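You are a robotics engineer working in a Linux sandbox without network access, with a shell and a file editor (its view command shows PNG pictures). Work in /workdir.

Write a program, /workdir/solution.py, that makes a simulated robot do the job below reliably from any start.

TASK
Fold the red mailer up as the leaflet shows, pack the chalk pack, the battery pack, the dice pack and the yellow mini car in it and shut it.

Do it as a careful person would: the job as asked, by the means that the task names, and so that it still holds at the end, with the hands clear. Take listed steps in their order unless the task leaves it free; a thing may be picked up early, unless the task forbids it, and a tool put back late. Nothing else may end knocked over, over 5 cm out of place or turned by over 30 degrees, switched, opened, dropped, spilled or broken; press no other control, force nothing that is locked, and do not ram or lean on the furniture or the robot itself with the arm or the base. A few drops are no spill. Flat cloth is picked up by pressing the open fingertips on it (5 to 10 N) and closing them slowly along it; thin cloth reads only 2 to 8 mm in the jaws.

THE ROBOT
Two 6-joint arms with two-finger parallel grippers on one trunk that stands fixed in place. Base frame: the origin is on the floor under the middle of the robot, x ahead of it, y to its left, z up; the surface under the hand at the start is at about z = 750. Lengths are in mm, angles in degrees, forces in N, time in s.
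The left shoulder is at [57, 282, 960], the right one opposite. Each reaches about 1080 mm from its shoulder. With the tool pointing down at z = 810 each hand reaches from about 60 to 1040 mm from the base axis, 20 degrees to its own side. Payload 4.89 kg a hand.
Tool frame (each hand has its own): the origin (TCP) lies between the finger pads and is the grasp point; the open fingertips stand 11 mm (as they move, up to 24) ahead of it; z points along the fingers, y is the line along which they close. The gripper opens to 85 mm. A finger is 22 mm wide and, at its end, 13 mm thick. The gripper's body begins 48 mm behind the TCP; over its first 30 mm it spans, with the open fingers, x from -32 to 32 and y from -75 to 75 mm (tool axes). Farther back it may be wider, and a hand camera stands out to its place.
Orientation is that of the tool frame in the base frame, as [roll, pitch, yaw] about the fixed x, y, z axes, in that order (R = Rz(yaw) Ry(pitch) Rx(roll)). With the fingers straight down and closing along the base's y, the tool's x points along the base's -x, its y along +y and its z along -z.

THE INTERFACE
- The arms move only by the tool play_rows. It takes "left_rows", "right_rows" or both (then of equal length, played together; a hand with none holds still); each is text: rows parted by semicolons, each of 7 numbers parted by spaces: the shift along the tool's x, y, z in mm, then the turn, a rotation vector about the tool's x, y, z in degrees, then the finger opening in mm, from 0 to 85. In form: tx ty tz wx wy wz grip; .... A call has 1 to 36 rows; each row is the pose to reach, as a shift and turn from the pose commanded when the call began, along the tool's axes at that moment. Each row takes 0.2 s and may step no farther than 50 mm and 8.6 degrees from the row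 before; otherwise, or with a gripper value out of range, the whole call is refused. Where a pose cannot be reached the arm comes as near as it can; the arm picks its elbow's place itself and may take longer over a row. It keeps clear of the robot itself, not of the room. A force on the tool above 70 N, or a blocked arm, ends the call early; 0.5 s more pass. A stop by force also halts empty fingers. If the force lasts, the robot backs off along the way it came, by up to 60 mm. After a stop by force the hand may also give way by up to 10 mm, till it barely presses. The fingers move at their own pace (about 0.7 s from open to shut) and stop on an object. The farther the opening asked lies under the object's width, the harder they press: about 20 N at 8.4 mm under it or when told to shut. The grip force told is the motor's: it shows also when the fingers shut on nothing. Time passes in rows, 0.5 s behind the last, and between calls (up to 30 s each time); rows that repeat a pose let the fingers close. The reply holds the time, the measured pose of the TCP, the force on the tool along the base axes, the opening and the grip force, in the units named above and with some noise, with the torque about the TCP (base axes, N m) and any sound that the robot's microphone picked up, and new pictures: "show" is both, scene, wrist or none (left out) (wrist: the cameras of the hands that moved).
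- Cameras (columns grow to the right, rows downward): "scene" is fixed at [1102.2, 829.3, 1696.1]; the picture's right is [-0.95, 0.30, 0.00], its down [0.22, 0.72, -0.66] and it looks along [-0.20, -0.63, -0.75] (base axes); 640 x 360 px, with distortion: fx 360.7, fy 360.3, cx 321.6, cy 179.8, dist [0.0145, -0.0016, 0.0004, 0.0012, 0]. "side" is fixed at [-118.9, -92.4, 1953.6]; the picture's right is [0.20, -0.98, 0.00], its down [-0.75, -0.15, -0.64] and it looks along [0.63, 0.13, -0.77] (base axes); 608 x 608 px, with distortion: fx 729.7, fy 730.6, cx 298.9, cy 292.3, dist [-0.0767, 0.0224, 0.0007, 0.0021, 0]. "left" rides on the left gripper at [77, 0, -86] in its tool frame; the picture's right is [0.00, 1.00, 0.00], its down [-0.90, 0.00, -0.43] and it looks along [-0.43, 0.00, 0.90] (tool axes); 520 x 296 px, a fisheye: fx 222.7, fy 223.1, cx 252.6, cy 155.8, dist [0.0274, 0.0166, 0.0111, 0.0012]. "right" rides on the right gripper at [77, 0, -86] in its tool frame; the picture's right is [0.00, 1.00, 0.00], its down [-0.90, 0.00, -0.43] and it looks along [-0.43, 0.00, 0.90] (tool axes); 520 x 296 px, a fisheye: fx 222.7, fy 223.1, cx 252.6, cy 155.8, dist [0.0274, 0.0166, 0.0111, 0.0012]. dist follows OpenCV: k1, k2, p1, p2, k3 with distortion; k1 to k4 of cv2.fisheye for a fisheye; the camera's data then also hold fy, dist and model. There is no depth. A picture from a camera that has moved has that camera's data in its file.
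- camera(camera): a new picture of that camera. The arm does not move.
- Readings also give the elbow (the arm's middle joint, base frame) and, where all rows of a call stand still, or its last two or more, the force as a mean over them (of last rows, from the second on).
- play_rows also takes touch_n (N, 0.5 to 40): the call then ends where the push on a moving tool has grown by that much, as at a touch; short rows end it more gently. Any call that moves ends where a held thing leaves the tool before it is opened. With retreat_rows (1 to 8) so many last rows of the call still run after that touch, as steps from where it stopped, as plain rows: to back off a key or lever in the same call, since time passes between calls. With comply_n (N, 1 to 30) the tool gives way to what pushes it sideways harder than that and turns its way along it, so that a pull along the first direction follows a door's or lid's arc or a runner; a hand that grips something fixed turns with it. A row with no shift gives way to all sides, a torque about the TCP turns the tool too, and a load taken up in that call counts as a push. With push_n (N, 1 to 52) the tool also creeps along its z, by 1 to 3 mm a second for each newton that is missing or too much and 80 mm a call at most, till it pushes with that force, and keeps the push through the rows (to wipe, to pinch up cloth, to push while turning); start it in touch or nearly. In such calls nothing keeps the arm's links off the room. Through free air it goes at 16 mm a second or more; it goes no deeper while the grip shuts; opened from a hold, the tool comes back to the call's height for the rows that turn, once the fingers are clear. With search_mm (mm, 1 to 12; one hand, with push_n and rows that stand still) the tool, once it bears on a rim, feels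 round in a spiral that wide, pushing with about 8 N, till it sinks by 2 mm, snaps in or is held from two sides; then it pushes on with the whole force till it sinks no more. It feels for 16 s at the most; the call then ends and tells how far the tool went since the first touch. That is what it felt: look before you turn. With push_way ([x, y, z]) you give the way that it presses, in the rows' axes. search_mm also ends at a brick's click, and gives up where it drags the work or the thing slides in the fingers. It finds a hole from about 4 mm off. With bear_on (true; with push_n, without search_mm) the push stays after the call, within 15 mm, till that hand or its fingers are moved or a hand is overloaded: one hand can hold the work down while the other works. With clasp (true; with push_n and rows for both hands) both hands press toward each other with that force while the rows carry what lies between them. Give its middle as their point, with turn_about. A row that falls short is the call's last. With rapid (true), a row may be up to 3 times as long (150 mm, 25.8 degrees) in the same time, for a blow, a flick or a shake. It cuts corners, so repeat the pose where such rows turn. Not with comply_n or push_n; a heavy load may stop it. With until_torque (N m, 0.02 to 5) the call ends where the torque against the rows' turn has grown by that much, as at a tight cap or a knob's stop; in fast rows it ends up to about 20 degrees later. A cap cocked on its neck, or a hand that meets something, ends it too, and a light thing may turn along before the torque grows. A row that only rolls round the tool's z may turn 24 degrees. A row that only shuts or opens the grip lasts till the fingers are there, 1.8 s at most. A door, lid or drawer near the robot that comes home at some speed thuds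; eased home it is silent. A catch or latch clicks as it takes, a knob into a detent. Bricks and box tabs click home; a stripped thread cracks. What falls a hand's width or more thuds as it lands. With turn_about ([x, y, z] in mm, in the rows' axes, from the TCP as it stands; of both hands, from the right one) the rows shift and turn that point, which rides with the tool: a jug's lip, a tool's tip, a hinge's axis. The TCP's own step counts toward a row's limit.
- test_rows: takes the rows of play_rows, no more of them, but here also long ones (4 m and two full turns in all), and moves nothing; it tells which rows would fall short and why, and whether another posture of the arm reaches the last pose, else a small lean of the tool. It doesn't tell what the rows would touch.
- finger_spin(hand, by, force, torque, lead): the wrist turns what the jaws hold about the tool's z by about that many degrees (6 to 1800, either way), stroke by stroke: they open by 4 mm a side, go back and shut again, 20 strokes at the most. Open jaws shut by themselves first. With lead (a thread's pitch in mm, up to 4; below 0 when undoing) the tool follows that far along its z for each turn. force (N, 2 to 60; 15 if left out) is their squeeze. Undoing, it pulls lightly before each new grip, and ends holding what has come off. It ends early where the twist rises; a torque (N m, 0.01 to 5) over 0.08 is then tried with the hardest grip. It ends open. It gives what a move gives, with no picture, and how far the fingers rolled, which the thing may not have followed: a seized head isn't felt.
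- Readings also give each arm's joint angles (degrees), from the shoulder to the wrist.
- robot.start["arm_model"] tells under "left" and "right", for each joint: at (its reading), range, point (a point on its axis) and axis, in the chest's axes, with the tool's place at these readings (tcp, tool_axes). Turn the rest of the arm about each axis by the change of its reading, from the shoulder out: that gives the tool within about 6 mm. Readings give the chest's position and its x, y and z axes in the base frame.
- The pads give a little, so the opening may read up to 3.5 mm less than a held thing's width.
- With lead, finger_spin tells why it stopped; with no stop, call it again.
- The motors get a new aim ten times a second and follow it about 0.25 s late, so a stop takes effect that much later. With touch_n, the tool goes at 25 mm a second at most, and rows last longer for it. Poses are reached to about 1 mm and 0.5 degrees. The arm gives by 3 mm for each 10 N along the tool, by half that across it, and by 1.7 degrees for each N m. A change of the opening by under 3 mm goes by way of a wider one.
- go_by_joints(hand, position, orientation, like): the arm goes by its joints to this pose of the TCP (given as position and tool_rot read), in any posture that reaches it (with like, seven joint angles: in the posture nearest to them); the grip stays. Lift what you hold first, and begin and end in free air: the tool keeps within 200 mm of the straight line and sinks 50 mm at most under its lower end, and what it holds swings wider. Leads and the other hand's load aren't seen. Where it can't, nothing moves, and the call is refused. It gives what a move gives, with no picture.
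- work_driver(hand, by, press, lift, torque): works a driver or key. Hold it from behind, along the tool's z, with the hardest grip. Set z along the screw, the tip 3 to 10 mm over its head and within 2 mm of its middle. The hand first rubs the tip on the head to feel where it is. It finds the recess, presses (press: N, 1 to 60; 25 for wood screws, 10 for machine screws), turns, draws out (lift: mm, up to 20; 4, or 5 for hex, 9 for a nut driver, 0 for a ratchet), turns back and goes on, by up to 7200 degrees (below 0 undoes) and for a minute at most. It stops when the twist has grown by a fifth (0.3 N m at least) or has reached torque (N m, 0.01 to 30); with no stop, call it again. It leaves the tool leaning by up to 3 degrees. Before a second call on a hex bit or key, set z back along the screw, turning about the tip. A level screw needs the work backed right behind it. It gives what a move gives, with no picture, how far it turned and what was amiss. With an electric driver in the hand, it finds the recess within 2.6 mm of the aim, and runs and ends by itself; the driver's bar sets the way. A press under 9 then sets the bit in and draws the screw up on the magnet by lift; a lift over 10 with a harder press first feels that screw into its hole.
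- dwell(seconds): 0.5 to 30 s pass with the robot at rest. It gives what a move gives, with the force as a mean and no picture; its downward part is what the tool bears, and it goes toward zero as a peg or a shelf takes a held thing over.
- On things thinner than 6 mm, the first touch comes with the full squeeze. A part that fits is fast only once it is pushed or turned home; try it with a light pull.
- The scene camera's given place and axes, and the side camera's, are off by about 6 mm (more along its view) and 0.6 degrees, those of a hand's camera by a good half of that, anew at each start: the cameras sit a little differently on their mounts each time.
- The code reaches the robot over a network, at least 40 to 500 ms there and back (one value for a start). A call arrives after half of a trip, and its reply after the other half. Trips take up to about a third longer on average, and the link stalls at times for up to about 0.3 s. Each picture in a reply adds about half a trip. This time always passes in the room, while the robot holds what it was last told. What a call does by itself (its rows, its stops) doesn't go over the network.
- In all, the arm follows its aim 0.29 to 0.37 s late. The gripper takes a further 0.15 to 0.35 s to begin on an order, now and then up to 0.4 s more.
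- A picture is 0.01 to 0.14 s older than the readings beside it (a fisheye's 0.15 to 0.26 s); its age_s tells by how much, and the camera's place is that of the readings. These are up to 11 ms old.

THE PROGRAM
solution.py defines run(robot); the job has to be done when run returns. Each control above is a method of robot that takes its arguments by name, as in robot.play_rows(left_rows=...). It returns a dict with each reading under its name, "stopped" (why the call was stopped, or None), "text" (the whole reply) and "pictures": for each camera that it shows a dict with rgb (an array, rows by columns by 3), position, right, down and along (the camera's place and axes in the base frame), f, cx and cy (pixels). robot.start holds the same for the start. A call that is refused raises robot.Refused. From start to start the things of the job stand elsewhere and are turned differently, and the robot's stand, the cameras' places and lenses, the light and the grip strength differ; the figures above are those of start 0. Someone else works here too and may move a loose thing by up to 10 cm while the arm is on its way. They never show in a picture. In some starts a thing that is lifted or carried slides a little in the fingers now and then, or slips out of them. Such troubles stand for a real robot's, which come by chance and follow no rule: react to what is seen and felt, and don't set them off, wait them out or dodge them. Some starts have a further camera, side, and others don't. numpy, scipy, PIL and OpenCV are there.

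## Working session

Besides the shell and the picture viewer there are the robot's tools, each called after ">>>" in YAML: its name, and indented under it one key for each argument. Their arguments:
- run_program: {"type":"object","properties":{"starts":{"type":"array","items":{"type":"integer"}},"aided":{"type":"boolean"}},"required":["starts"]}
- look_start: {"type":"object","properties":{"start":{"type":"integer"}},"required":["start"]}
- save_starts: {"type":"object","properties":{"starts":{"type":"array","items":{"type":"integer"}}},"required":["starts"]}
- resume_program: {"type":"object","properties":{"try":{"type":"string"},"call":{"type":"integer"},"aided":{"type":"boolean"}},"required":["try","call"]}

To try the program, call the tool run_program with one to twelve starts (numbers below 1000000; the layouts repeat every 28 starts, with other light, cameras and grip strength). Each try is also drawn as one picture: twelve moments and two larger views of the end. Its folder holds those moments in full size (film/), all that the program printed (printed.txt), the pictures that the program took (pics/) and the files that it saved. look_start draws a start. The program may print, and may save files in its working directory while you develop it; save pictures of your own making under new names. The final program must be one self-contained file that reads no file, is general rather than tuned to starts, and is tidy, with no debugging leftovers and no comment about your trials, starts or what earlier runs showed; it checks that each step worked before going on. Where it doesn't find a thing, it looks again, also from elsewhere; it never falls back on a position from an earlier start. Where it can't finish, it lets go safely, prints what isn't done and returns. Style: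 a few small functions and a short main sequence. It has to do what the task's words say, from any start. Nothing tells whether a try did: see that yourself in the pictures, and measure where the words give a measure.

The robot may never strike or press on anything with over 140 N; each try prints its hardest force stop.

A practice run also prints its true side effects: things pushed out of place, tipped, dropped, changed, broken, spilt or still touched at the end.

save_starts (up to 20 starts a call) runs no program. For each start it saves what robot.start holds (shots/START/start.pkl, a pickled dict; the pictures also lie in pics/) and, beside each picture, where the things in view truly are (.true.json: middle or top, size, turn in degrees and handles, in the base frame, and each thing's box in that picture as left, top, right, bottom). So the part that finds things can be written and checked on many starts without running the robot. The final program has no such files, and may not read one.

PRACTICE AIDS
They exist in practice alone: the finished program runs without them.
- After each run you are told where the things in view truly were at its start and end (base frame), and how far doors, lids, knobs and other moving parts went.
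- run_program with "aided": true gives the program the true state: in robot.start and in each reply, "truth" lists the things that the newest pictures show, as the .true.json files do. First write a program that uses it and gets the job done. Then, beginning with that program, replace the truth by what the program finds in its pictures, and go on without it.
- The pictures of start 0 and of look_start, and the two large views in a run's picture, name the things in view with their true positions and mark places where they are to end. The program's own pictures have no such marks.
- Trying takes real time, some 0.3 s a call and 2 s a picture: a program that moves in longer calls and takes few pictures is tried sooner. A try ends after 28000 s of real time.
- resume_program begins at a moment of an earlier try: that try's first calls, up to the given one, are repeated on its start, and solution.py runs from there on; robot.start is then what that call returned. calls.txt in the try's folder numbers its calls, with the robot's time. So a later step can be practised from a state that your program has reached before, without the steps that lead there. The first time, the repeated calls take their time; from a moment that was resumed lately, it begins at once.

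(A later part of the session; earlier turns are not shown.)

```bash
cd /workdir; cat src/10_geometry.py src/20_mailer.py; cat src/dev.py; cat src/mk.sh
```

```text
"""Fold the red mailer, pack the four goods in it and shut it.

One hand pins the mailer to the table while the other works on a crease.  Before each step the mailer is
measured in the pictures and the step is rehearsed against a model of the arms and the room; where it
would not fit, the mailer is first slid to a better place.  Units are mm, degrees, N and s.
"""
import contextlib
import itertools
import re
from collections import namedtuple

import cv2
import numpy as np
from scipy import ndimage, sparse
from scipy.spatial import ConvexHull, cKDTree
from scipy.spatial.transform import Rotation

X, Y, Z = np.eye(3)
TABLE = 750.0
HANDS = ("left", "right")
CAMERAS = ("scene", *HANDS)
OTHER = {"left": "right", "right": "left"}
BOTH = (1, -1)


class Trouble(Exception):
    """A step did not go as it should."""


# ---------------------------------------------------------------- geometry

def sin(degrees):
    return np.sin(np.radians(degrees))


def cos(degrees):
    return np.cos(np.radians(degrees))


def atan(y, x):
    return np.degrees(np.arctan2(y, x))


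def wrap(degrees):
    return (degrees + 180) % 360 - 180


def vec(*parts):
    return np.array(parts, float)


def norm(v):
    return np.linalg.norm(v, axis=-1)


def unit(v):
    return v / norm(v)[..., None]


def dot(a, b):
    return (a * b).sum(-1)


def heading(degrees):
    return np.stack([cos(degrees), sin(degrees), 0 * degrees], -1)


def turn(axis, degrees):
    return Rotation.from_rotvec(np.multiply.outer(degrees, axis), degrees=True).as_matrix()


def axes(z, x):
    """Axes with this z and with x as near as may be to the given one."""
    z = unit(z)
    x = unit(x - z * (x @ z))
    return np.c_[x, np.cross(z, x), z]


class Pose:
    """A place and axes; for a tool also the finger opening."""

    def __init__(self, p, R, grip=0.0):
        self.p, self.R, self.grip = np.asarray(p, float), R, grip

    def __matmul__(self, other):
        return Pose(self.p + self.R @ other.p, self.R @ other.R, other.grip)

    def inverse(self):
        return Pose(-self.R.T @ self.p, self.R.T)

    def apply(self, points):
        return self.p + points @ self.R.T

    def shifted(self, by):
        return Pose(self.p + by, self.R, self.grip)

    def backed(self, distance):
        return self.shifted(-distance * self.R[:, 2])

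    def opened(self, grip):
        return Pose(self.p, self.R, grip)


WORLD = Pose((0, 0, 0), np.eye(3))


def on_table(x, y, yaw):
    return Pose((x, y, TABLE), turn(Z, yaw))


def apart(a, b):
    """How far two places (x, y, yaw) lie apart, with a degree counted as what it moves the mailer's rim."""
    x, y, yaw = (a - b).T
    return np.sqrt(x ** 2 + y ** 2 + (2.5 * wrap(yaw)) ** 2)


def placed(points, places):
    """The points of a thing that stands on the table, for each of the places (x, y, yaw)."""
    return at_height(places[:, :2], TABLE)[:, None] + points @ turn(Z, -places[:, 2])


def at_height(points, z):
    return np.c_[points, np.full(len(points), z)]


def in_batches(function, items, size):
    """What a function gives for many items, worked out for a few at a time."""
    return np.hstack([function(items[i:i + size]) for i in range(0, len(items), size)] or [[]])


def rectangle(size):
    return [(s * size[0] / 2, t * size[1] / 2) for s, t in ((1, 1), (-1, 1), (-1, -1), (1, -1))]


def rim_of(outline, spacing):
    """Points along the sides of a polygon, and the outward direction at each."""
    corners = at_height(np.array(outline, float), 0)
    ahead = np.roll(corners, -1, 0)
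    sense = np.sign(np.cross(corners, ahead)[:, 2].sum())
    points, outward = [], []
    for a, b in zip(corners, ahead):
        count = int(norm(b - a) / spacing) + 1
        points += [a + (b - a) * (i + .5) / count for i in range(count)]
        outward += [sense * np.cross(unit(b - a), Z)] * count
    return np.array(points), np.array(outward)


def between(poses, step=45, swing=8):
    """The poses after the first, with as many put between them as these limits ask for."""
    rows = []
    for a, b in zip(poses, poses[1:]):
        spin = Rotation.from_matrix(a.R.T @ b.R).as_rotvec(degrees=True)
        count = int(max(norm(b.p - a.p) / step, norm(spin) / swing)) + 1
        parts = np.arange(1, count + 1) / count
        rows += [Pose(a.p + t * (b.p - a.p), a.R @ R, a.grip + t * (b.grip - a.grip))
                 for t, R in zip(parts, turn(spin, parts))]
    return rows


def finger_length(grip):
    """How far the fingertips stand ahead of the TCP."""
    return np.sqrt(57 ** 2 - (grip / 2 - 6) ** 2) - 32.7


def leaning(toward, degrees, camera):
    """Tool axes with the fingers down, the wrist tipped toward one side and the camera on another."""
    return axes(-Z * cos(degrees) - toward * sin(degrees), camera)


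def tips(point, R, grip=0.0):
    """The tool pose that has the middle between the fingertips at the point."""
    return Pose(point - R[:, 2] * finger_length(grip), R, grip)


def outer_tip(point, out, lean, camera, slant=0.0):
    """The open tool, leaning outward and slanted sideways, with the end of the outer finger's pad at the point."""
    across, sideways = out * cos(lean) - Z * sin(lean), turn(out, slant)
    return tips(point + Z * 11 * abs(sin(slant)) - sideways @ across * 42.5, sideways @ leaning(out, lean, camera), 85)


# ---------------------------------------------------------------- the mailer
# Its frame lies on the table under the middle of the base, x to the right and y toward the lid.

CARD = 2.7
HALF_DEPTH, WALL, LID, WING_ROOT = 56.6, 58.5, 109.4, 91.8
SIDE = {1: "right", -1: "left"}
Panel = namedtuple("Panel", "parent hinge out outline")


def cut_blank():
    """The panels of the flat blank, each with the crease on which it hangs."""
    def mirrored(half):
        return half + [(-x, y) for x, y in reversed(half)]

    def strip(x0, y0, x1, y1):
        return [(x0, -y0), (x1, -y1), (x1, y1), (x0, y0)]

    panels = {
        "base": Panel(None, None, None, mirrored([(103.2, -56.6), (103.2, 56.6)])),
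        "front wall": Panel("base", -56.6 * Y, -Y, mirrored([(100, -56.6), (100, -115), (11.5, -115), (6, -105)])),
        "back wall": Panel("base", 56.6 * Y, Y, mirrored([(100, 56.6), (100, 115.1)])),
        "lid": Panel("back wall", 115.1 * Y, Y, mirrored([(91.8, 115.1), (91.8, 224.5)])),
        "tuck flap": Panel("lid", 224.5 * Y, Y, mirrored([(87.2, 224.5), (86.2, 260), (80, 271), (67, 276.3)])),
    }
    ear = [(100, 58.5), (151.5, 60), (151.5, 97), (126, 111), (100, 112.6)]
    wing = [(91.8, 116), (109, 123.5), (124, 137.5), (141, 163), (141, 199.5), (91.8, 217.3)]
    for s, side in SIDE.items():
        for name, parent, x, outline in (
                ("front ear", "front wall", 100, [(x, -y) for x, y in ear]),
                ("back ear", "back wall", 100, ear),
                ("lid wing", "lid", WING_ROOT, wing),
                ("outer wall", "base", 103.2, strip(103.2, 56.6, 162.3, 56.6)),
                ("wall top", f"{side} outer wall", 162.3, strip(162.3, 53, 169.1, 53)),
                ("inner wall", f"{side} wall top", 169.1, strip(169.1, 53, 225, 50.3))):
            panels[f"{side} {name}"] = Panel(parent, s * x * X, s * X, [(s * x, y) for x, y in outline])
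    return panels


def carried_by(name):
    """The panels that move when this one is folded."""
    return [name] + [far for near, panel in PANELS.items() if panel.parent == name for far in carried_by(near)]


def insides(spacing):
    """Evenly spread points inside each panel."""
    lattice = np.array(list(itertools.product(np.arange(-216, 217, spacing), np.arange(-110, 277, spacing), [1.0])))
    return {name: lattice[(lattice @ bounds.T).max(1) < 0] for name, bounds in BOUNDS.items()}


PANELS = cut_blank()
CREASES = list(PANELS)[1:]
RIMS = {name: rim_of(panel.outline, 7) for name, panel in PANELS.items()}
BOUNDS = {name: ConvexHull(panel.outline).equations for name, panel in PANELS.items()}
COARSE, FINE = insides(24), insides(8)
FACES = {name: np.vstack([COARSE[name], RIMS[name][0][::5], at_height(PANELS[name].outline, 1)]) for name in PANELS}


def folded(angles):
    """The pose of each panel in the mailer's frame, for these angles of the creases."""
    poses = {"base": WORLD}
    turns = turn(np.cross([PANELS[name].out for name in CREASES], Z) * [[angles[name]] for name in CREASES], 1.0)
    for name, R in zip(CREASES, turns):
        hinge = PANELS[name].hinge + Z * CARD / 2
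        poses[name] = poses[PANELS[name].parent] @ Pose(hinge - R @ hinge, R)
    return poses


class Mailer:
    """Where the mailer lies (x, y, yaw) and how far each of its creases is folded."""

    def __init__(self, place=(0, 0, 0), angles=()):
        self.place = vec(*place)
        self.angles = {**dict.fromkeys(CREASES, 0.0), **dict(angles)}

    @property
    def frame(self):
        return on_table(*self.place)

    def bent(self, angles):
        return Mailer(self.place, {**self.angles, **angles})

    def points(self, which=FACES):
        """Points all over the card, in the mailer's frame."""
        return np.vstack([pose.apply(which[name]) for name, pose in folded(self.angles).items()])

    def tree(self, angles=()):
        """A search tree of points all over the card, as it is and as it would be with these angles."""
        return cKDTree(np.vstack([self.points(), self.bent(dict(angles)).points()]))

    @property
    def lid_lean(self):
        """How far the lid leans back from upright."""
        return 90 - self.angles["back wall"] - self.angles["lid"]

    def lid_axes(self, lean):
        """The middle of the lid's hinge, the way up the lid and the way out of its inner face, at this lean."""
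        wall = self.angles["back wall"]
        hinge = vec(0, HALF_DEPTH + WALL * cos(wall), CARD / 2 + WALL * sin(wall))
        return hinge, vec(0, sin(lean), cos(lean)), vec(0, -cos(lean), sin(lean))


# ================================================================ development overlay
import builtins, pickle, traceback
np.set_printoptions(precision=1, suppress=True, linewidth=200)
LOG, TR = open('log.txt', 'w'), open('trace.txt', 'w')
def log(*a, **k): builtins.print(*a, **k, file=LOG, flush=True)
TRUTH = {}
_call = Rig.call
NCALL = [0]
def _traced(self, control, **a):
    r = _call(self, control, **a); NCALL[0] += 1
    for t in r.get('truth') or []: TRUTH[t['name']] = t
    if 'left_wrist_force' in r:
        import sys
        f = sys._getframe(1); names = []
        while f:
            if f.f_code.co_name not in ('play', 'move', 'arrive', 'travel', 'grip', 'press', 'wait', 'ease_off'): names.append('%s:%d' % (f.f_code.co_name, f.f_lineno)); break
            f = f.f_back
        F = self.mailer.frame; s = '%d %.0f %s' % (NCALL[0], r['time_s'], names[0])
        for h in self.hands.values():
            m = F.inverse() @ h.measured(); tip = m.p + m.R[:, 2] * finger_length(min(85, h.opening))
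            s += ' %s%s %s F%s g%.1f' % ('*' if h.name + '_rows' in a else '', h.name[0].upper(), tip, F.R.T @ h.reading('wrist_force'), h.opening)
        notes = [l[:160] for l in r['text'].split('\n') if not l.startswith(('time_s', 'left_', 'right_', 'chest', 'stops so', 'hardest')) and 'joints allow' not in l and 'changed by as much' not in l and l.strip()]
        TR.write(re.sub(r' +', ' ', s) + ' ' + ' | '.join(notes) + '\n'); TR.flush()
    return r
Rig.call = _traced
def short(angles): return ' '.join('%s=%.0f' % (''.join(w[0] for w in k.split()), v) for k, v in angles.items() if abs(v) > 1.5)
def true_mailer():
    t = TRUTH['red mailer']
    return Mailer([*t['centre'][:2], t['yaw']], {n: TRUTH['red mailer ' + n]['now'] for n in list(PANELS)[1:] if 'red mailer ' + n in TRUTH})

REC = []
def snap(self):
    for c in ('scene', 'side') + HANDS:
        try: self.rig.call('camera', camera=c)
        except Exception: pass
    if 'red mailer' in TRUTH: m = true_mailer(); log('  snap', NCALL[0], m.place, short({k: v for k, v in m.angles.items() if 'lid' in k or 'tuck' in k or k == 'front wall'}))
Hand.snap = snap; Rehearsal.snap = Rehearsal.nothing
_shoot = shoot
def shoot(rig, cameras=CAMERAS):
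    v = _shoot(rig, cameras)
    REC.append(dict(call=NCALL[0], cameras=list(cameras), aims={n: (h.measured().p, h.measured().R, h.opening) for n, h in rig.hands.items()}, truth=dict(TRUTH), place=rig.mailer.place.copy(), angles=dict(rig.mailer.angles), mounts={k: m.copy() for k, m in rig.mounts.items()}, room=rig.room and (rig.room.table, rig.room.leaflet, rig.room.board), pics=[{k: x for k, x in w.lens.items() if k != 'rgb'} for w in v]))
    pickle.dump(REC, open('looks.pkl', 'wb'))
    return v
_measure = measure
def measure(rig, views, expected):
    import sys, time
    t0 = time.process_time(); share = _measure(rig, views, expected); m = rig.mailer
    s = '  %s #%d c%d %s sh%.2f %.0fs %s' % (sys._getframe(2).f_code.co_name if sys._getframe(1).f_code.co_name == 'look' else 'survey', len(REC) - 1, NCALL[0], m.place.round(), share, time.process_time() - t0, short({k: m.angles[k] for k in expected}))
    if 'red mailer' in TRUTH:
        t = true_mailer(); e = m.place - t.place; e[2] = wrap(e[2])
        s += ' ERR %s' % e + (' tilt %s' % TRUTH['red mailer']['tilt'] if TRUTH['red mailer']['tilt'] else '') + ' TRUE ' + short({k: v + 1e-3 * 0 for k, v in t.angles.items() if k in expected or abs(v - m.angles[k]) > 7})
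    log(re.sub(r' +', ' ', s)); return share
_search = search
def search(rig, name, good):
    spots = _search(rig, name, good); p = spots[good]; t = TRUTH.get(good.name)
    log('  search #%d' % (len(REC) - 1), good.name, p.p[:2].round(), 'in box', rig.mailer.frame.inverse().apply(p.p)[:2].round(), t and ('ERR %s %.0f' % (p.p[:2] - t['centre'][:2], wrap(2 * (atan(p.R[1, 0], p.R[0, 0]) - t['yaw'])) / 2))); return spots
_shift = shift_for_room
def shift_for_room(*a):
    s = _shift(*a)
    if s is not None: log('  SHIFT', s)
    return s
def _logged(cls):
    f = cls.attempt
    def attempt(self, rig, way):
        log(self.title.upper(), 'way', self.ways.index(way), way.hand, 'c%d t%.0f' % (NCALL[0], rig.readings['time_s']))
        try: f(self, rig, way)
        except Trouble as e: log('  TROUBLE', e, 'c%d' % NCALL[0]); raise
        finally:
            if rig.heard.strip(): log('  ', rig.heard.strip())
    cls.attempt = attempt
_logged(Step); _logged(Packing)
_move = move_mailer
def move_mailer(rig, steps, *a):
    log('MOVE c%d t%.0f' % (NCALL[0], rig.readings['time_s']))
    try: _move(rig, steps, *a)
    except Trouble as e: log('  TROUBLE', e); raise
    log('  to', rig.mailer.place)
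_can = Hand.can_follow
def can_follow(self, path):
    ok = _can(self, path)
    if not ok: log('  veto', self.name, 'c%d' % NCALL[0])
    return ok
Hand.can_follow = can_follow
_run = run
def run(robot):
    try: _run(robot)
    except Exception: log(traceback.format_exc()); print('CRASH')
    import resource; log('END cpu %.0f mem %.0f' % (resource.getrusage(0).ru_utime, resource.getrusage(0).ru_maxrss / 1e3))
#!/bin/bash
cd /workdir/src; cat [1-9]*.py "$@" > ../solution.py; python3 -m py_compile ../solution.py && echo ok $(wc -l < ../solution.py)
```

```bash
cd /workdir; cat src/50_seeing.py
```

```text
# ---------------------------------------------------------------- pictures

class View:
    """One picture: how it maps to space, where it is red and where the robot or the leaflet hides things."""

    sights, casts = {}, {}

    def __init__(self, rig, camera, picture):
        self.camera, self.lens, self.mount = camera, picture, rig.mounts[camera]
        self.given = Pose(picture["position"], np.c_[picture["right"], picture["down"], picture["along"]])
        rgb = cv2.GaussianBlur(picture["rgb"].astype(np.float32), (0, 0), .6) + 2
        self.rgb = rgb / white_of(rgb, self.casts.setdefault(camera, white_of(rgb, 1, 1.5)), 1.2)
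        r, g, b = self.rgb.transpose(2, 0, 1)
        self.redness = r - (g + b) / 2
        red = (r > 1.5 * g) & (r > 1.5 * b) & (g < 1.35 * b)
        red &= ndimage.binary_erosion(red) | (self.redness > .55 * ndimage.maximum_filter(self.redness, 3))
        self.hidden, near_robot = self.robot_masks(rig)
        dark = (self.rgb.max(2) < np.where(near_robot, .45, .15)) & ~red
        self.card = np.where(red, 1, np.where(self.hidden | ndimage.binary_dilation(dark), 0, -1)).astype(np.float32)
        if rig.room:
            self.mask_leaflet(rig.room.leaflet)

    @property
    def pose(self):
        return self.given @ Pose(self.mount[:3], turn(self.mount[3:], 1.0))

    def project(self, points):
        x, y, z = np.moveaxis(self.pose.inverse().apply(points), -1, 0)
        k = self.lens["dist"]
        if self.lens["model"] == "fisheye":
            radius = np.hypot(x, y) + 1e-9
            angle = np.arctan2(radius, z)
            scale = angle * np.polyval([*k[::-1], 1], angle * angle) / radius
            u, v = x * scale, y * scale
        else:
            x, y = np.clip(np.array([x, y]) / np.maximum(z, 1), -2, 2)
            square = x * x + y * y
            scale = np.polyval([k[4], k[1], k[0], 1], square) + 2 * (k[2] * y + k[3] * x)
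            u, v = x * scale + k[3] * square, y * scale + k[2] * square
        return np.stack([self.lens["f"] * u + self.lens["cx"], self.lens["fy"] * v + self.lens["cy"]], -1)

    def rays(self, pixels=None):
        """The direction in which these pixels look, or all; none beyond the picture."""
        if self.camera not in self.sights:
            lens, (rows, columns) = self.lens, np.indices(self.rgb.shape[:2])
            flat = np.stack([(columns - lens["cx"]) / lens["f"], (rows - lens["cy"]) / lens["fy"]], -1)
            undistort = cv2.fisheye.undistortPoints if lens["model"] == "fisheye" else cv2.undistortPoints
            flat = undistort(flat.reshape(-1, 1, 2), np.eye(3), np.array(lens["dist"], float)).reshape(flat.shape)
            self.sights[self.camera] = unit(np.dstack([flat, np.ones(rows.shape)])).transpose(2, 0, 1).astype(np.float32)
        parts = [part if pixels is None else read_off(part, pixels) for part in self.sights[self.camera]]
        return np.stack(parts, -1) @ self.pose.R.T.astype(np.float32)

    def robot_masks(self, rig):
        """Where the picture shows the arms, and where it might."""
        def cover(balls, radii):
            balls = (balls - self.pose.p).astype(np.float32)
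            mask = (rays @ balls.T > np.sqrt(np.maximum(0, dot(balls, balls) - radii ** 2))).any(-1)
            return cv2.resize(mask.astype(np.uint8), self.rgb.shape[1::-1], interpolation=cv2.INTER_NEAREST) > 0

        rays, sure, maybe = self.rays()[::2, ::2], False, False
        for name, hand in rig.hands.items():
            balls = posture(name, [hand.measured().opened(min(hand.opening, 85))]).balls[0, 0]
            if name == self.camera:
                sure, maybe = sure | cover(balls[TOOL][:4], TOOL_RADII[:4]), maybe | cover(balls[TOOL][:6], TOOL_RADII[:6] + 25)
            else:
                sure, maybe = sure | cover(balls, RADII + 6), maybe | cover(balls, RADII + 35)
            sure |= cover(SHOULDER[name] - np.outer((0, 70, 140), Z), np.full(3, 80))
        return sure, maybe

    def mask_leaflet(self, leaflet):
        x, y = pierce(leaflet_sheet(leaflet), self.pose.p, self.rays())
        self.card[(abs(x) < SHEET[0] / 2 + 8) & (abs(y) < SHEET[1] / 2 + 8)] = 0

    def sample(self, image, points):
        """What a map of this picture holds where it shows the points."""
        return read_off(image, self.project(points))


def white_of(rgb, cast, spread):
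    """The colour of the lighter ones among those pixels that are about grey, given the camera's colour cast."""
    pixels = rgb[::4, ::4].reshape(-1, 3)
    grey = pixels[(pixels / cast).max(1) < spread * (pixels / cast).min(1)]
    return np.median(grey[grey.sum(1) >= np.median(grey.sum(1))], 0)


def read_off(image, pixels):
    return ndimage.map_coordinates(image, np.moveaxis(pixels[..., ::-1], -1, 0), order=1)


def pierce(plane, eye, rays):
    """Where rays from the eye meet the xy plane of a pose, in its axes; far out where they miss it."""
    eye, rays = plane.inverse().apply(eye), rays @ plane.R
    reach = -eye[2] / np.where(rays[..., 2] * eye[2] < 0, rays[..., 2], -1e-9 * eye[2])
    return eye[0] + reach * rays[..., 0], eye[1] + reach * rays[..., 1]


def best_place(score, around, span, step):
    """The place (x, y, yaw) that scores best and its score: first on a grid, then on finer ones."""
    span, step = vec(*span), vec(*step)
    for _ in range(3):
        offsets = [np.arange(-(half // stride), half // stride + 1) * stride for half, stride in zip(span, step)]
        places = around + np.array(list(itertools.product(*offsets)))
        scores = in_batches(score, places, 1000)
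        around, span, step = places[scores.argmax()], np.minimum(span, step * 1.01), step / 3
    return around, scores.max()


def contrast(view, image, inner, outer, limit):
    """A score for places: by how much a map is higher at the inner points of a thing than at the outer ones."""
    def score(places):
        inside, outside = (view.sample(image, placed(points, places)) for points in (inner, outer))
        return np.clip(np.where(inside * outside == 0, 0, inside - outside), -limit, limit).mean(-1) / limit
    return score


def rim_pairs(size, gaps):
    """Points just inside and just outside the rim of a rectangle."""
    rim, out = rim_of(rectangle(size), 40)
    return (np.vstack([rim + s * gap * out for gap in gaps]) for s in (-1, 1))


# ---------------------------------------------------------------- finding the room

CELL = 5.0
PLAN = np.stack(np.meshgrid(np.arange(0, 1400, CELL), np.arange(-1000, 1200, CELL), TABLE), -1)[:, :, 0]


def find_blank(view):
    """The place of the flat blank: the largest red patch on the plane of the table, within the arms' reach."""
    patches, count = ndimage.label((view.sample(view.card, PLAN) > 0) & (norm(PLAN[..., :2] - (100, 0)) < 1000))
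    if not count:
        raise Trouble("nothing red is in view")
    middle = PLAN[patches == np.bincount(patches.ravel())[1:].argmax() + 1].mean(0)
    place, score = best_place(overlap([view], Mailer()), vec(*middle[:2], 0), (120, 120, 180), (15, 15, 9))
    if score < .6:
        raise Trouble("no flat blank is in view")
    return place


def edge_map(views):
    """For each cell of the table's plane, the edge that the views show there, as the square of its normal."""
    edges, count = 0, 1
    for view in views:
        pixels = view.project(PLAN)
        plain = ndimage.binary_erosion(read_off(view.card, pixels) < -.99)
        for channel in np.log(view.rgb).transpose(2, 0, 1):
            down, across = np.gradient(read_off(channel, pixels))
            slope = across + 1j * down
            edges = edges + plain * slope ** 2 / (abs(slope) ** 2 + .04 ** 2)
        count = count + plain
    return edges / count


def find_table(views, blank):
    """The place of the table's front edge: a long straight edge before the blank, with another a table's depth behind."""
    edges, line = edge_map(views), np.arange(-600, 600, 12)[:, None] * X

    def place(guesses):
        return np.c_[blank[:2] - guesses[:, :1] * heading(guesses[:, 2] + 90)[:, :2], guesses[:, 2]]

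    def score(guesses):
        points = placed(np.vstack([line, line + DEPTH * Y]), place(guesses))
        found = read_off(edges, (points - PLAN[0, 0])[..., :2] / CELL).mean(-1)
        return -(found * np.exp(-2j * np.radians(guesses[:, 2]))).real

    facing = atan(blank[1], blank[0]) - 90
    return place(best_place(score, vec(DEPTH / 2, 0, facing), (DEPTH / 2 - 30, 0, 90), (6, 1, 1))[0][None])[0]


def in_all(scores):
    return lambda places: sum(score(places) for score in scores)


def on_the_table(table, what, scores, swing, step):
    """The place on the table that scores best."""
    def place(guesses):
        return np.c_[placed(at_height(guesses[:, :2], 0), table[None])[0, :, :2], guesses[:, 2] + table[2]]

    guess, best = best_place(lambda guesses: in_all(scores)(place(guesses)), vec(0, DEPTH / 2, 0),
                             (800, DEPTH / 2 - 40, swing), (24, 24, step))
    if best < .3:
        raise Trouble(f"the {what} is not in view")
    return place(guess[None])[0]


def leaflet_score(view, blank):
    """A score for places of the leaflet, whose paper is warmer in colour than wall and table."""
    warm = np.clip(np.log(view.rgb[..., 0] / view.rgb[..., 2]), -.1, .2) + 1
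    warm[shows(view, Mailer(blank), view.rays()) | view.hidden | (view.rgb.max(2) < .15)] = 0
    return contrast(view, warm, *(LEANING_SHEET.apply(points) for points in rim_pairs(SHEET, (6, 22))), .1)


def board_score(view):
    r, g, b = view.rgb.transpose(2, 0, 1)
    wood = np.where(view.hidden | (view.card > 0), 0, 1 + (g > 1.2 * b) * (r > g) * 1.0)
    return contrast(view, wood, *(points + BOARD[2] * Z for points in rim_pairs(BOARD, (6, 20))), 1)


def find_room(views, blank):
    table = find_table(views, blank)
    leaflet = on_the_table(table, "leaflet", [leaflet_score(view, blank) for view in views], 35, 7)
    for view in views:
        view.mask_leaflet(leaflet)
    return Room(table, leaflet, on_the_table(table, "board", [board_score(view) for view in views], 90, 12))


# ---------------------------------------------------------------- measuring the mailer

Outline = namedtuple("Outline", "points panels errors slopes due")


def overlap(views, mailer):
    """A score for places: how much of the mailer would lie where the pictures are red."""
    points = mailer.points(COARSE)
    return lambda places: np.mean([view.sample(view.card, placed(points, places)).mean(-1) for view in views], 0)


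def faces_toward(view, mailer):
    """The pose of that face of each panel which the camera sees."""
    frame, eye = mailer.frame, view.pose.p
    poses = {name: frame @ pose for name, pose in folded(mailer.angles).items()}
    return {name: pose.backed(-CARD * ((eye - pose.p) @ pose.R[:, 2] > 0)) for name, pose in poses.items()}


def shows(view, mailer, rays, names=PANELS):
    """Which of the rays meet one of these panels."""
    met, eye, faces = np.zeros(rays.shape[:-1], bool), view.pose.p, faces_toward(view, mailer)
    for name in names:
        spots = np.stack([*pierce(faces[name], eye, rays), np.ones(met.shape)], -1)
        met |= (spots @ BOUNDS[name].T).max(-1) < 0
    return met


def outline_errors(view, mailer, reach):
    """Points of the mailer's outline that the view shows, each with its panel and how far off the seen edge is.

    Also gives, for each point, by how much a shift of it would lessen that error.  Errors are in
    multiples of what is usual.
    """
    faces = faces_toward(view, mailer)
    points = np.vstack([faces[name].apply(RIMS[name][0]) for name in PANELS])
    outward = np.vstack([RIMS[name][1] @ faces[name].R.T for name in PANELS])
    panel = np.repeat(np.arange(len(PANELS)), [len(RIMS[name][0]) for name in PANELS])
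    normals = np.array([face.R[:, 2] for face in faces.values()])[panel]
    pixels = view.project(points)
    slopes = np.stack([view.project(points + axis) - pixels for axis in (X, Y, Z)], 1)
    across = unit(dot(slopes.swapaxes(1, 2), np.cross(normals, outward)[:, None])[:, ::-1] * (1, -1) + 1e-9)
    slopes = dot(slopes, across[:, None])
    sense = np.sign(dot(slopes, outward))[:, None]
    across, slopes = across * sense, slopes * sense

    def beside(offsets):
        return pixels[:, None] + across[:, None] * offsets[..., None]

    probes = beside(np.maximum(1, norm(slopes))[:, None] * vec(-1.5, 1.5, 4))
    rays = view.rays(probes)
    outlined = (shows(view, mailer, rays) == (True, False, False)).all(1) & (norm(rays).min(1) > .9)
    offsets = np.arange(-reach, reach + .1, .5)
    red = read_off(view.card, beside(offsets)) > .5
    ends = np.where(red[:, :-1] & ~red[:, 1:], abs(offsets[:-1]), np.inf)
    around = offsets[ends.argmin(1), None] + np.linspace(-2.5, 2.5, 11)
    card, redness = read_off(view.card, beside(around)), read_off(view.redness, beside(around))
    good = outlined & np.isfinite(ends.min(1)) & (card[:, :2].min(1) > .9) & (card[:, -2:].max(1) < -.9)
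    share = (redness - redness[:, -1:]) / np.maximum(redness[:, :1] - redness[:, -1:], .02)
    errors = around[:, 0] + .5 * share.clip(0, 1.1).sum(1) - .25
    usual = np.hypot(.6, .7 * norm(slopes))
    due = outlined & (abs(read_off(view.card, beside(vec(-2, 2)))).min(1) > .9)
    return Outline(points[good], panel[good], (errors / usual)[good], (slopes / usual[:, None])[good], (due | good).sum())


def linearised(view, mailer, reach):
    """Outline errors, and how they change with the place, the creases and the mounts of the cameras."""
    points, panel, errors, slopes, _ = outline_errors(view, mailer, reach)
    frame, poses, camera = mailer.frame, folded(mailer.angles), view.pose

    def turning(axis, pivot):
        return dot(slopes, np.cross(np.radians(axis), points - pivot))

    columns = [slopes[:, 0], slopes[:, 1], turning(Z, frame.p)]
    for name in CREASES:
        pose, moved = frame @ poses[name], np.isin(panel, [list(PANELS).index(far) for far in carried_by(name)])
        columns.append(moved * turning(pose.R @ np.cross(PANELS[name].out, Z), pose.apply(PANELS[name].hinge + Z * CARD / 2)))
    mount = np.array([*(-slopes @ axis for axis in camera.R.T), *(-turning(axis, camera.p) for axis in camera.R.T)])
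    columns += [column * (name == view.camera) for name in CAMERAS for column in mount]
    return errors, np.array(columns).T


def fit_outline(views, mailer, doubt, mounts=None, reaches=(8, 5, 3, 3)):
    """Move the mailer till its outline lies on the pictures' red edges.

    The doubt says how far each crease may be off.  Mounts that are given are set right in the same go.
    """
    mount_doubt = np.hstack([vec(6, 6, 9, .6, .6, .6) * (1 if name == "scene" else .55) for name in CAMERAS])
    spread = np.r_[40, 40, 15, [doubt[name] for name in CREASES], mount_doubt * (1 if mounts else 1e-4)]
    gone = np.zeros(len(spread))
    for reach in reaches:
        errors, slopes = (np.concatenate(parts) for parts in zip(*(linearised(view, mailer, reach) for view in views)))
        step, weights = 0 * gone, np.ones(len(errors))
        for scale in (4, 2, 1, 1, 1):
            weighted = slopes.T * weights / 4
            step = np.linalg.solve(weighted @ slopes + np.diag(spread ** -2.), weighted @ errors - gone / spread ** 2)
            weights = 1 / (1 + ((errors - slopes @ step) / scale) ** 2) ** 2
        gone += step
        mailer.place = mailer.place + step[:3]
        mailer.angles = {name: mailer.angles[name] + change for name, change in zip(CREASES, step[3:])}
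        for name, change in zip(CAMERAS if mounts else (), step[-18:].reshape(3, 6)):
            mounts[name] += change


def agreement(views, mailer):
    """The share of the mailer's outline that the pictures bear out."""
    outlines = [outline_errors(view, mailer, 4) for view in views]
    return sum((abs(outline.errors) < 2).sum() for outline in outlines) / (10 + sum(outline.due for outline in outlines))


def scan_crease(views, mailer, name):
    """The angle of a crease at which its panels best explain the red that the rest leaves unexplained."""
    moving, poses, now = carried_by(name), folded(mailer.angles), mailer.angles[name]
    crease = mailer.frame @ poses[name] @ Pose(PANELS[name].hinge + Z * CARD / 2, np.eye(3))
    relative = {far: crease.inverse() @ mailer.frame @ poses[far] for far in moving}
    angles = np.r_[now, np.arange(0 if PANELS[name].parent == "base" else -72, 125, 6)]
    spins = (crease.R @ turn(np.cross(PANELS[name].out, Z), angles - now)).swapaxes(1, 2)
    points = crease.p + np.vstack([relative[far].apply(FINE[far]) for far in moving]) @ spins
    normals = np.vstack([np.tile(relative[far].R[:, 2], (len(FINE[far]), 1)) for far in moving]) @ spins
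    area = 0
    for view in views:
        rays = unit(points - view.pose.p)
        bare = ~shows(view, mailer, rays, [other for other in PANELS if other not in moving])
        area = area + 64 * (view.sample(view.card, points) * bare * abs(dot(rays, normals))).sum(1)
    return angles[np.argmax(area - 250 * (angles != now) - 4 * abs(angles - now))]


def misfit(views, mailer):
    """The area that is red in the pictures but not in the model, or the other way round."""
    middle, area = mailer.frame.apply(vec(0, 60, 30)), 0
    for view in views:
        rays, card = view.rays()[::3, ::3], view.card[::3, ::3]
        near = (card != 0) & (norm(np.cross(rays, middle - view.pose.p)) < 450)
        wrong = shows(view, mailer, rays[near]) != (card[near] > 0)
        area += wrong.sum() * (3 * norm(middle - view.pose.p) / view.lens["f"]) ** 2
    return area


def measure_mailer(views, guesses, loose):
    """The mailer as the pictures show it, and how well they agree with it.

    Earlier guesses and simpler readings of the pictures are kept unless a later one fits clearly better.
    """
    def fitted(guess, scan):
        mailer = guess.bent({})
        doubt = {name: 10 if name in loose else 3 if abs(angle) > 3 else .5 for name, angle in guess.angles.items()}
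        for _ in range(2 if scan else 0):
            for name in loose:
                mailer.angles[name] = scan_crease(views, mailer, name)
        fit_outline(views, mailer, doubt)
        return mailer

    def searched(guess):
        return Mailer(best_place(overlap(views, guess), guess.place, (140, 140, 40), (20, 20, 10))[0], guess.angles)

    best, least, share = None, np.inf, 0
    for starts in (guesses, map(searched, guesses)):
        for guess, scan in itertools.product(starts, (False, True)[:1 + bool(loose)]):
            mailer = fitted(guess, scan)
            area = misfit(views, mailer)
            if area < least - 700:
                best, least, share = mailer, area, agreement(views, mailer)
        if share > .55:
            break
    return best, share


# ---------------------------------------------------------------- finding the goods

Good = namedtuple("Good", "name size hues saturation set_down shove_to")
GOODS = (Good("chalk pack", (74, 33, 17), (95, 155), .15, -30, -61),
         Good("battery pack", (54, 31, 17), (250, 305), .17, 0, -28),
         Good("dice pack", (68, 20, 19), (208, 242), .26, 20, -2),
         Good("yellow mini car", (68, 29, 21), (39, 64), .57, 40, None))


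def spot_good(view, room, good):
    """Where this view shows a good on the table or the board, with x along it, or None."""
    def on_level(pixels, floor):
        level = Pose(Z * (TABLE + floor + .65 * good.size[2]), np.eye(3))
        return np.stack([*pierce(level, view.pose.p, view.rays(pixels)), np.full(len(pixels), TABLE)], -1)

    hue, saturation, value = cv2.cvtColor(view.rgb.astype(np.float32), cv2.COLOR_RGB2HSV).transpose(2, 0, 1)
    coloured = (good.hues[0] < hue) & (hue < good.hues[1]) & (saturation > good.saturation) & (value > .2)
    scale = view.lens["f"] / max(view.pose.p[2] - TABLE, 120)
    specks, _ = ndimage.label(coloured & ~view.hidden, np.ones((3, 3)))
    coloured = (specks > 0) & (np.bincount(specks.ravel())[specks] > 30 * scale ** 2)
    patches, _ = ndimage.label(ndimage.binary_dilation(coloured, iterations=int(2 + 9 * scale)))
    best = (.3, None)
    for label, box in enumerate(ndimage.find_objects(patches), 1):
        pixels = (np.argwhere(coloured[box] & (patches[box] == label)) + (box[0].start, box[1].start))[:, ::-1] * 1.0
        middle = on_level(pixels.mean(0)[None], BOARD[2])
        if len(pixels) < 10 or not -12 < on_table(*room.table).inverse().apply(middle[0])[1] < DEPTH:
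            continue
        on_board = block(on_table(*room.board), BOARD).distance(middle)[0] < 0
        centre, sides, angle = cv2.minAreaRect(on_level(pixels, BOARD[2] * on_board)[:, :2].astype(np.float32))
        ratios = np.sort(sides)[::-1] / good.size[:2] + 1e-6
        likeness = np.prod(np.minimum(ratios, 1 / ratios))
        if likeness > best[0]:
            best = (likeness, on_table(*centre, angle + 90 * (sides[1] > sides[0])))
    return best[1]
```

```bash
cd /workdir; cat L.sh T.sh; ./L.sh 058_start39 "" 200 200 | grep -v "move_mailer #\|search #\|snap\|veto" | tail -75
```

```text
#!/bin/bash
# L.sh RUN_START [from-pattern] [lines]: compact log
sed -n "/${2:-.}/,\$p" /workdir/runs/$1/log.txt | grep -v "^ *attempt\|^ *nip\|^ *scoop\|^ *slide\|^ *fold_[ewf]\|^ *roll\|^ *put_in" | sed 's/(the readings.*//; s/stopped: stopped in//; s/the force on the tool passed its limit at//; s/ sh0/ /; s/ [0-9]*s / /' | cut -c1-${4:-150} | head -${3:-40}
#!/bin/bash
# T.sh RUN_START from to [width]
awk -v a=$2 -v b=$3 '$1>=a&&$1<=b' /workdir/runs/$1/trace.txt | grep -v shoot | cut -c1-${4:-200}
MOVE c292 t706
  to [628.7 345.8 -71.7]
 survey #35 c313 [629. 344. -72.] .94 ERR [1. 1.3 0.2] TRUE 
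FOLD THE LEFT EARS way 4 left c313 t789
 survey #39 c348 [628. 343. -72.] .94 lfe=89 lbe=86 fw=74 bw=87 ERR [1.5 0.6 0.2] TRUE fw=87 bw=88 lfe=89 lbe=88
ROLL THE LEFT SIDE WALL way 4 left c348 t860
   heard: click, click
 survey #45 c407 [628. 341. -72.] .92 low=88 lwt=93 liw=88 ERR [0.5 0.4 0.3] TRUE fw=87 low=90 lwt=94 liw=86
ROLL THE RIGHT SIDE WALL way 1 right c407 t966
   heard: click, click
 survey #51 c467 [630. 341. -72.] .90 row=89 rwt=94 riw=88 ERR [ 0.9 -0.7 0.2] TRUE fw=87 row=90 rwt=92 riw=88
MOVE c467 t1076
  TROUBLE the fingers do not get round the front wall
 survey #53 c480 [631. 341. -72.] .91 ERR [0.3 0.9 0.2] TRUE fw=87
MOVE c480 t1130
  TROUBLE the fingers do not get round the front wall
 survey #55 c493 [633. 340. -72.] .89 ERR [0.5 0.2 0.2] TRUE fw=87
MOVE c493 t1177
  TROUBLE the fingers do not get round the front wall
 survey #57 c506 [633. 340. -72.] .90 ERR [1.6 0.1 0.1] TRUE fw=87
MOVE c506 t1223
  TROUBLE the fingers do not get round the front wall
 survey #59 c519 [633. 340. -72.] .90 ERR [0.7 0.2 0. ] TRUE fw=87
MOVE c519 t1270
  TROUBLE the fingers do not get round the front wall
 survey #61 c532 [634. 340. -72.] .90 ERR [ 1. 0.7 -0.1] TRUE fw=87
MOVE c532 t1316
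 survey #63 c550 [405. 420. -81.] .82 ERR [ 1.3 0.5 -0.4] TRUE fw=88
  to [354.  399.7 -82.1]
 survey #65 c566 [346. 398. -82.] .86 ERR [ 1.5 0.8 -0. ] TRUE fw=88
FOLD THE RIGHT LID WING way 1 right c566 t1414
 survey #68 c594 [351. 401. -81.] .88 rlw=88 l=-19 ERR [2.5 1.1 0. ] TRUE fw=88 l=-19 rlw=94
FOLD THE RIGHT LID WING way 1 right c594 t1480
 survey #71 c623 [355. 403. -80.] .88 rlw=90 l=-20 ERR [2.5 0.7 0.2] TRUE fw=88 l=-19 rlw=96
FOLD THE LEFT LID WING way 0 left c623 t1549
  TROUBLE the right hand fell short c643
 survey #74 c651 [371. 384. -88.] .83 llw=57 l=-18 ERR [ 1.7 1.2 -0.4] TRUE fw=88 l=-18 llw=50
FOLD THE LEFT LID WING way 0 left c651 t1617
  TROUBLE the right hand fell short c674
 survey #77 c681 [383. 374. -97.] .87 llw=77 l=-19 ERR [ 1.9 0. -0.5] TRUE fw=88 l=-19 llw=77
MOVE c681 t1704
  to [362.9 374.  -87.5]
 survey #79 c698 [361. 374. -88.] .84 llw=78 l=-17 ERR [ 3.3 -0.3 0.2] TRUE fw=88 l=-18 llw=76
FOLD THE LEFT LID WING way 0 left c698 t1766
  TROUBLE the right hand fell short c723
 survey #82 c731 [373. 365. -97.] .81 llw=79 l=-20 ERR [ 2.9 -0.6 0.4] TRUE fw=88 l=-19 llw=77
FOLD THE LEFT LID WING way 0 left c731 t1865
 survey #85 c760 [ 382. 356. -106.] .91 llw=81 l=-20 ERR [ 1.9 -0.8 0.2] TRUE fw=88 l=-19 llw=82
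FOLD THE LEFT LID WING way 0 left c760 t1941
 survey #88 c788 [ 389. 344. -116.] .93 llw=82 l=-20 ERR [ 2. -1.5 0.4] TRUE fw=88 l=-19 llw=82
MOVE c788 t2010
  TROUBLE the fingers do not get round the front wall
 survey #90 c802 [ 389. 345. -116.] .86 llw=81 l=-19 ERR [ 2.3 -0.6 0.1] TRUE fw=88 l=-19 llw=82
MOVE c802 t2065
  TROUBLE the fingers do not get round the front wall
 survey #92 c815 [ 389. 346. -116.] .86 llw=80 l=-19 ERR [ 2.3 -0.4 -0.1] TRUE fw=88 l=-19 llw=82
MOVE c815 t2117
  TROUBLE the fingers do not get round the front wall
 survey #94 c828 [ 389. 346. -116.] .86 llw=81 l=-19 ERR [ 2.3 -0.5 -0.3] TRUE fw=88 l=-19 llw=82
MOVE c828 t2167
  TROUBLE the fingers do not get round the front wall
 survey #96 c841 [ 389. 345. -116.] .85 llw=81 l=-18 ERR [ 2.3 -0.6 -0.3] TRUE fw=88 l=-19 llw=82
MOVE c841 t2217
  TROUBLE the fingers do not get round the front wall
 survey #98 c854 [ 390. 345. -117.] .86 llw=80 l=-19 ERR [ 1.7 -0.8 0.5] TRUE fw=88 l=-19 llw=82
MOVE c854 t2268
  TROUBLE the fingers do not get round the front wall
 survey #100 c867 [ 390. 345. -117.] .85 llw=80 l=-19 ERR [2. 0.1 0.3] TRUE fw=88 l=-19 llw=82
MOVE c867 t2318
  TROUBLE the fingers do not get round the front wall
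 survey #102 c880 [ 390. 345. -117.] .86 llw=80 l=-18 ERR [ 1.4 -0.7 0. ] TRUE fw=88 l=-19 llw=82
MOVE c880 t2371
  TROUBLE the fingers do not get round the front wall
 survey #104 c893 [ 390. 345. -117.] .86 llw=80 l=-19 ERR [ 1.5 -0.7 -0.1] TRUE fw=88 l=-19 llw=82
END cpu 623 mem 177
```

```bash
cd /workdir; ./L.sh 058_start40 "" 200 200 | grep -v "move_mailer #\|search #\|snap\|veto" | head -70
```

```text
RAISE THE FRONT WALL way 36 left c24 t60
 survey #11 c75 [427. 517. 50.] .98 fw=50 ERR [ 0.1 0.7 -0.5] TRUE fw=51
MOVE c75 t171
  to [467.1 576.7  19.5]
 survey #13 c96 [467. 576. 20.] .97 ERR [-0.1 0.5 -0.4] TRUE 
FOLD THE BACK WALL way 20 left c96 t237
 fold_back #17 c131 [466. 577. 20.] .76 bw=18 l=12 ERR [-1.6 -0.4 -0.1] TRUE bw=17 l=13
 survey #18 c146 [467. 576. 20.] .93 bw=92 l=-16 rbe=-43 lbe=-44 ERR [-1. 0.1 -0.2] TRUE bw=94 l=-18 lbe=-42
MOVE c146 t365
  to [367.  456.1  89.8]
 survey #20 c166 [366. 457. 90.] .86 ERR [ 0.2 -0.2 -0.2] TRUE 
FOLD THE FRONT WALL way 0 left c166 t443
 survey #23 c193 [365. 457. 90.] .82 fw=95 rfe=-42 lfe=-42 ERR [0.3 0.2 0. ] TRUE fw=95 rfe=-41 lfe=-41
FOLD THE RIGHT EARS way 0 left c193 t538
 survey #27 c232 [361. 456. 93.] .90 rfe=90 rbe=88 fw=82 bw=90 ERR [-0.8 -0.4 -0.4] TRUE fw=81 bw=91 rfe=93 rbe=88
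MOVE c232 t654
  to [381.2 395.6 262.6]
 survey #29 c254 [381. 396. 263.] .31 ERR [ 29.2 -68.4 166.6] TRUE lfe=-25
 survey #30 c260 [381. 396. 263.] .39 ERR [ 29.2 -68.4 166.6] TRUE lfe=-25
 survey #31 c266 [381. 396. 263.] .27 ERR [ 28.2 -68.4 166.6] TRUE lfe=-25
 survey #32 c272 [381. 396. 263.] .36 ERR [ 28.2 -68.4 166.6] TRUE lfe=-25
END cpu 146 mem 173
## context 6
finger-card friction == card-table (0.45): press-drag slips (60-80% with push_n 9; >=16N gives 70N spikes). Elbow real limit 157.5. Nip works over table edge (inner finger rests on base). dev/ed.py sub() helper.
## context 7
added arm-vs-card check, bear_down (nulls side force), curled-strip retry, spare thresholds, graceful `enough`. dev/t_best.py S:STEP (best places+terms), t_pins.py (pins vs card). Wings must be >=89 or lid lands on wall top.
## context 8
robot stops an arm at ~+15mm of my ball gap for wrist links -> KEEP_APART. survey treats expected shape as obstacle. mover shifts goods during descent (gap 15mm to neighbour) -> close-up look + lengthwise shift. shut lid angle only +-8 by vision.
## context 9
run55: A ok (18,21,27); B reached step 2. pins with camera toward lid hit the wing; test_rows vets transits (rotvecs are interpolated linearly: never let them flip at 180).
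```

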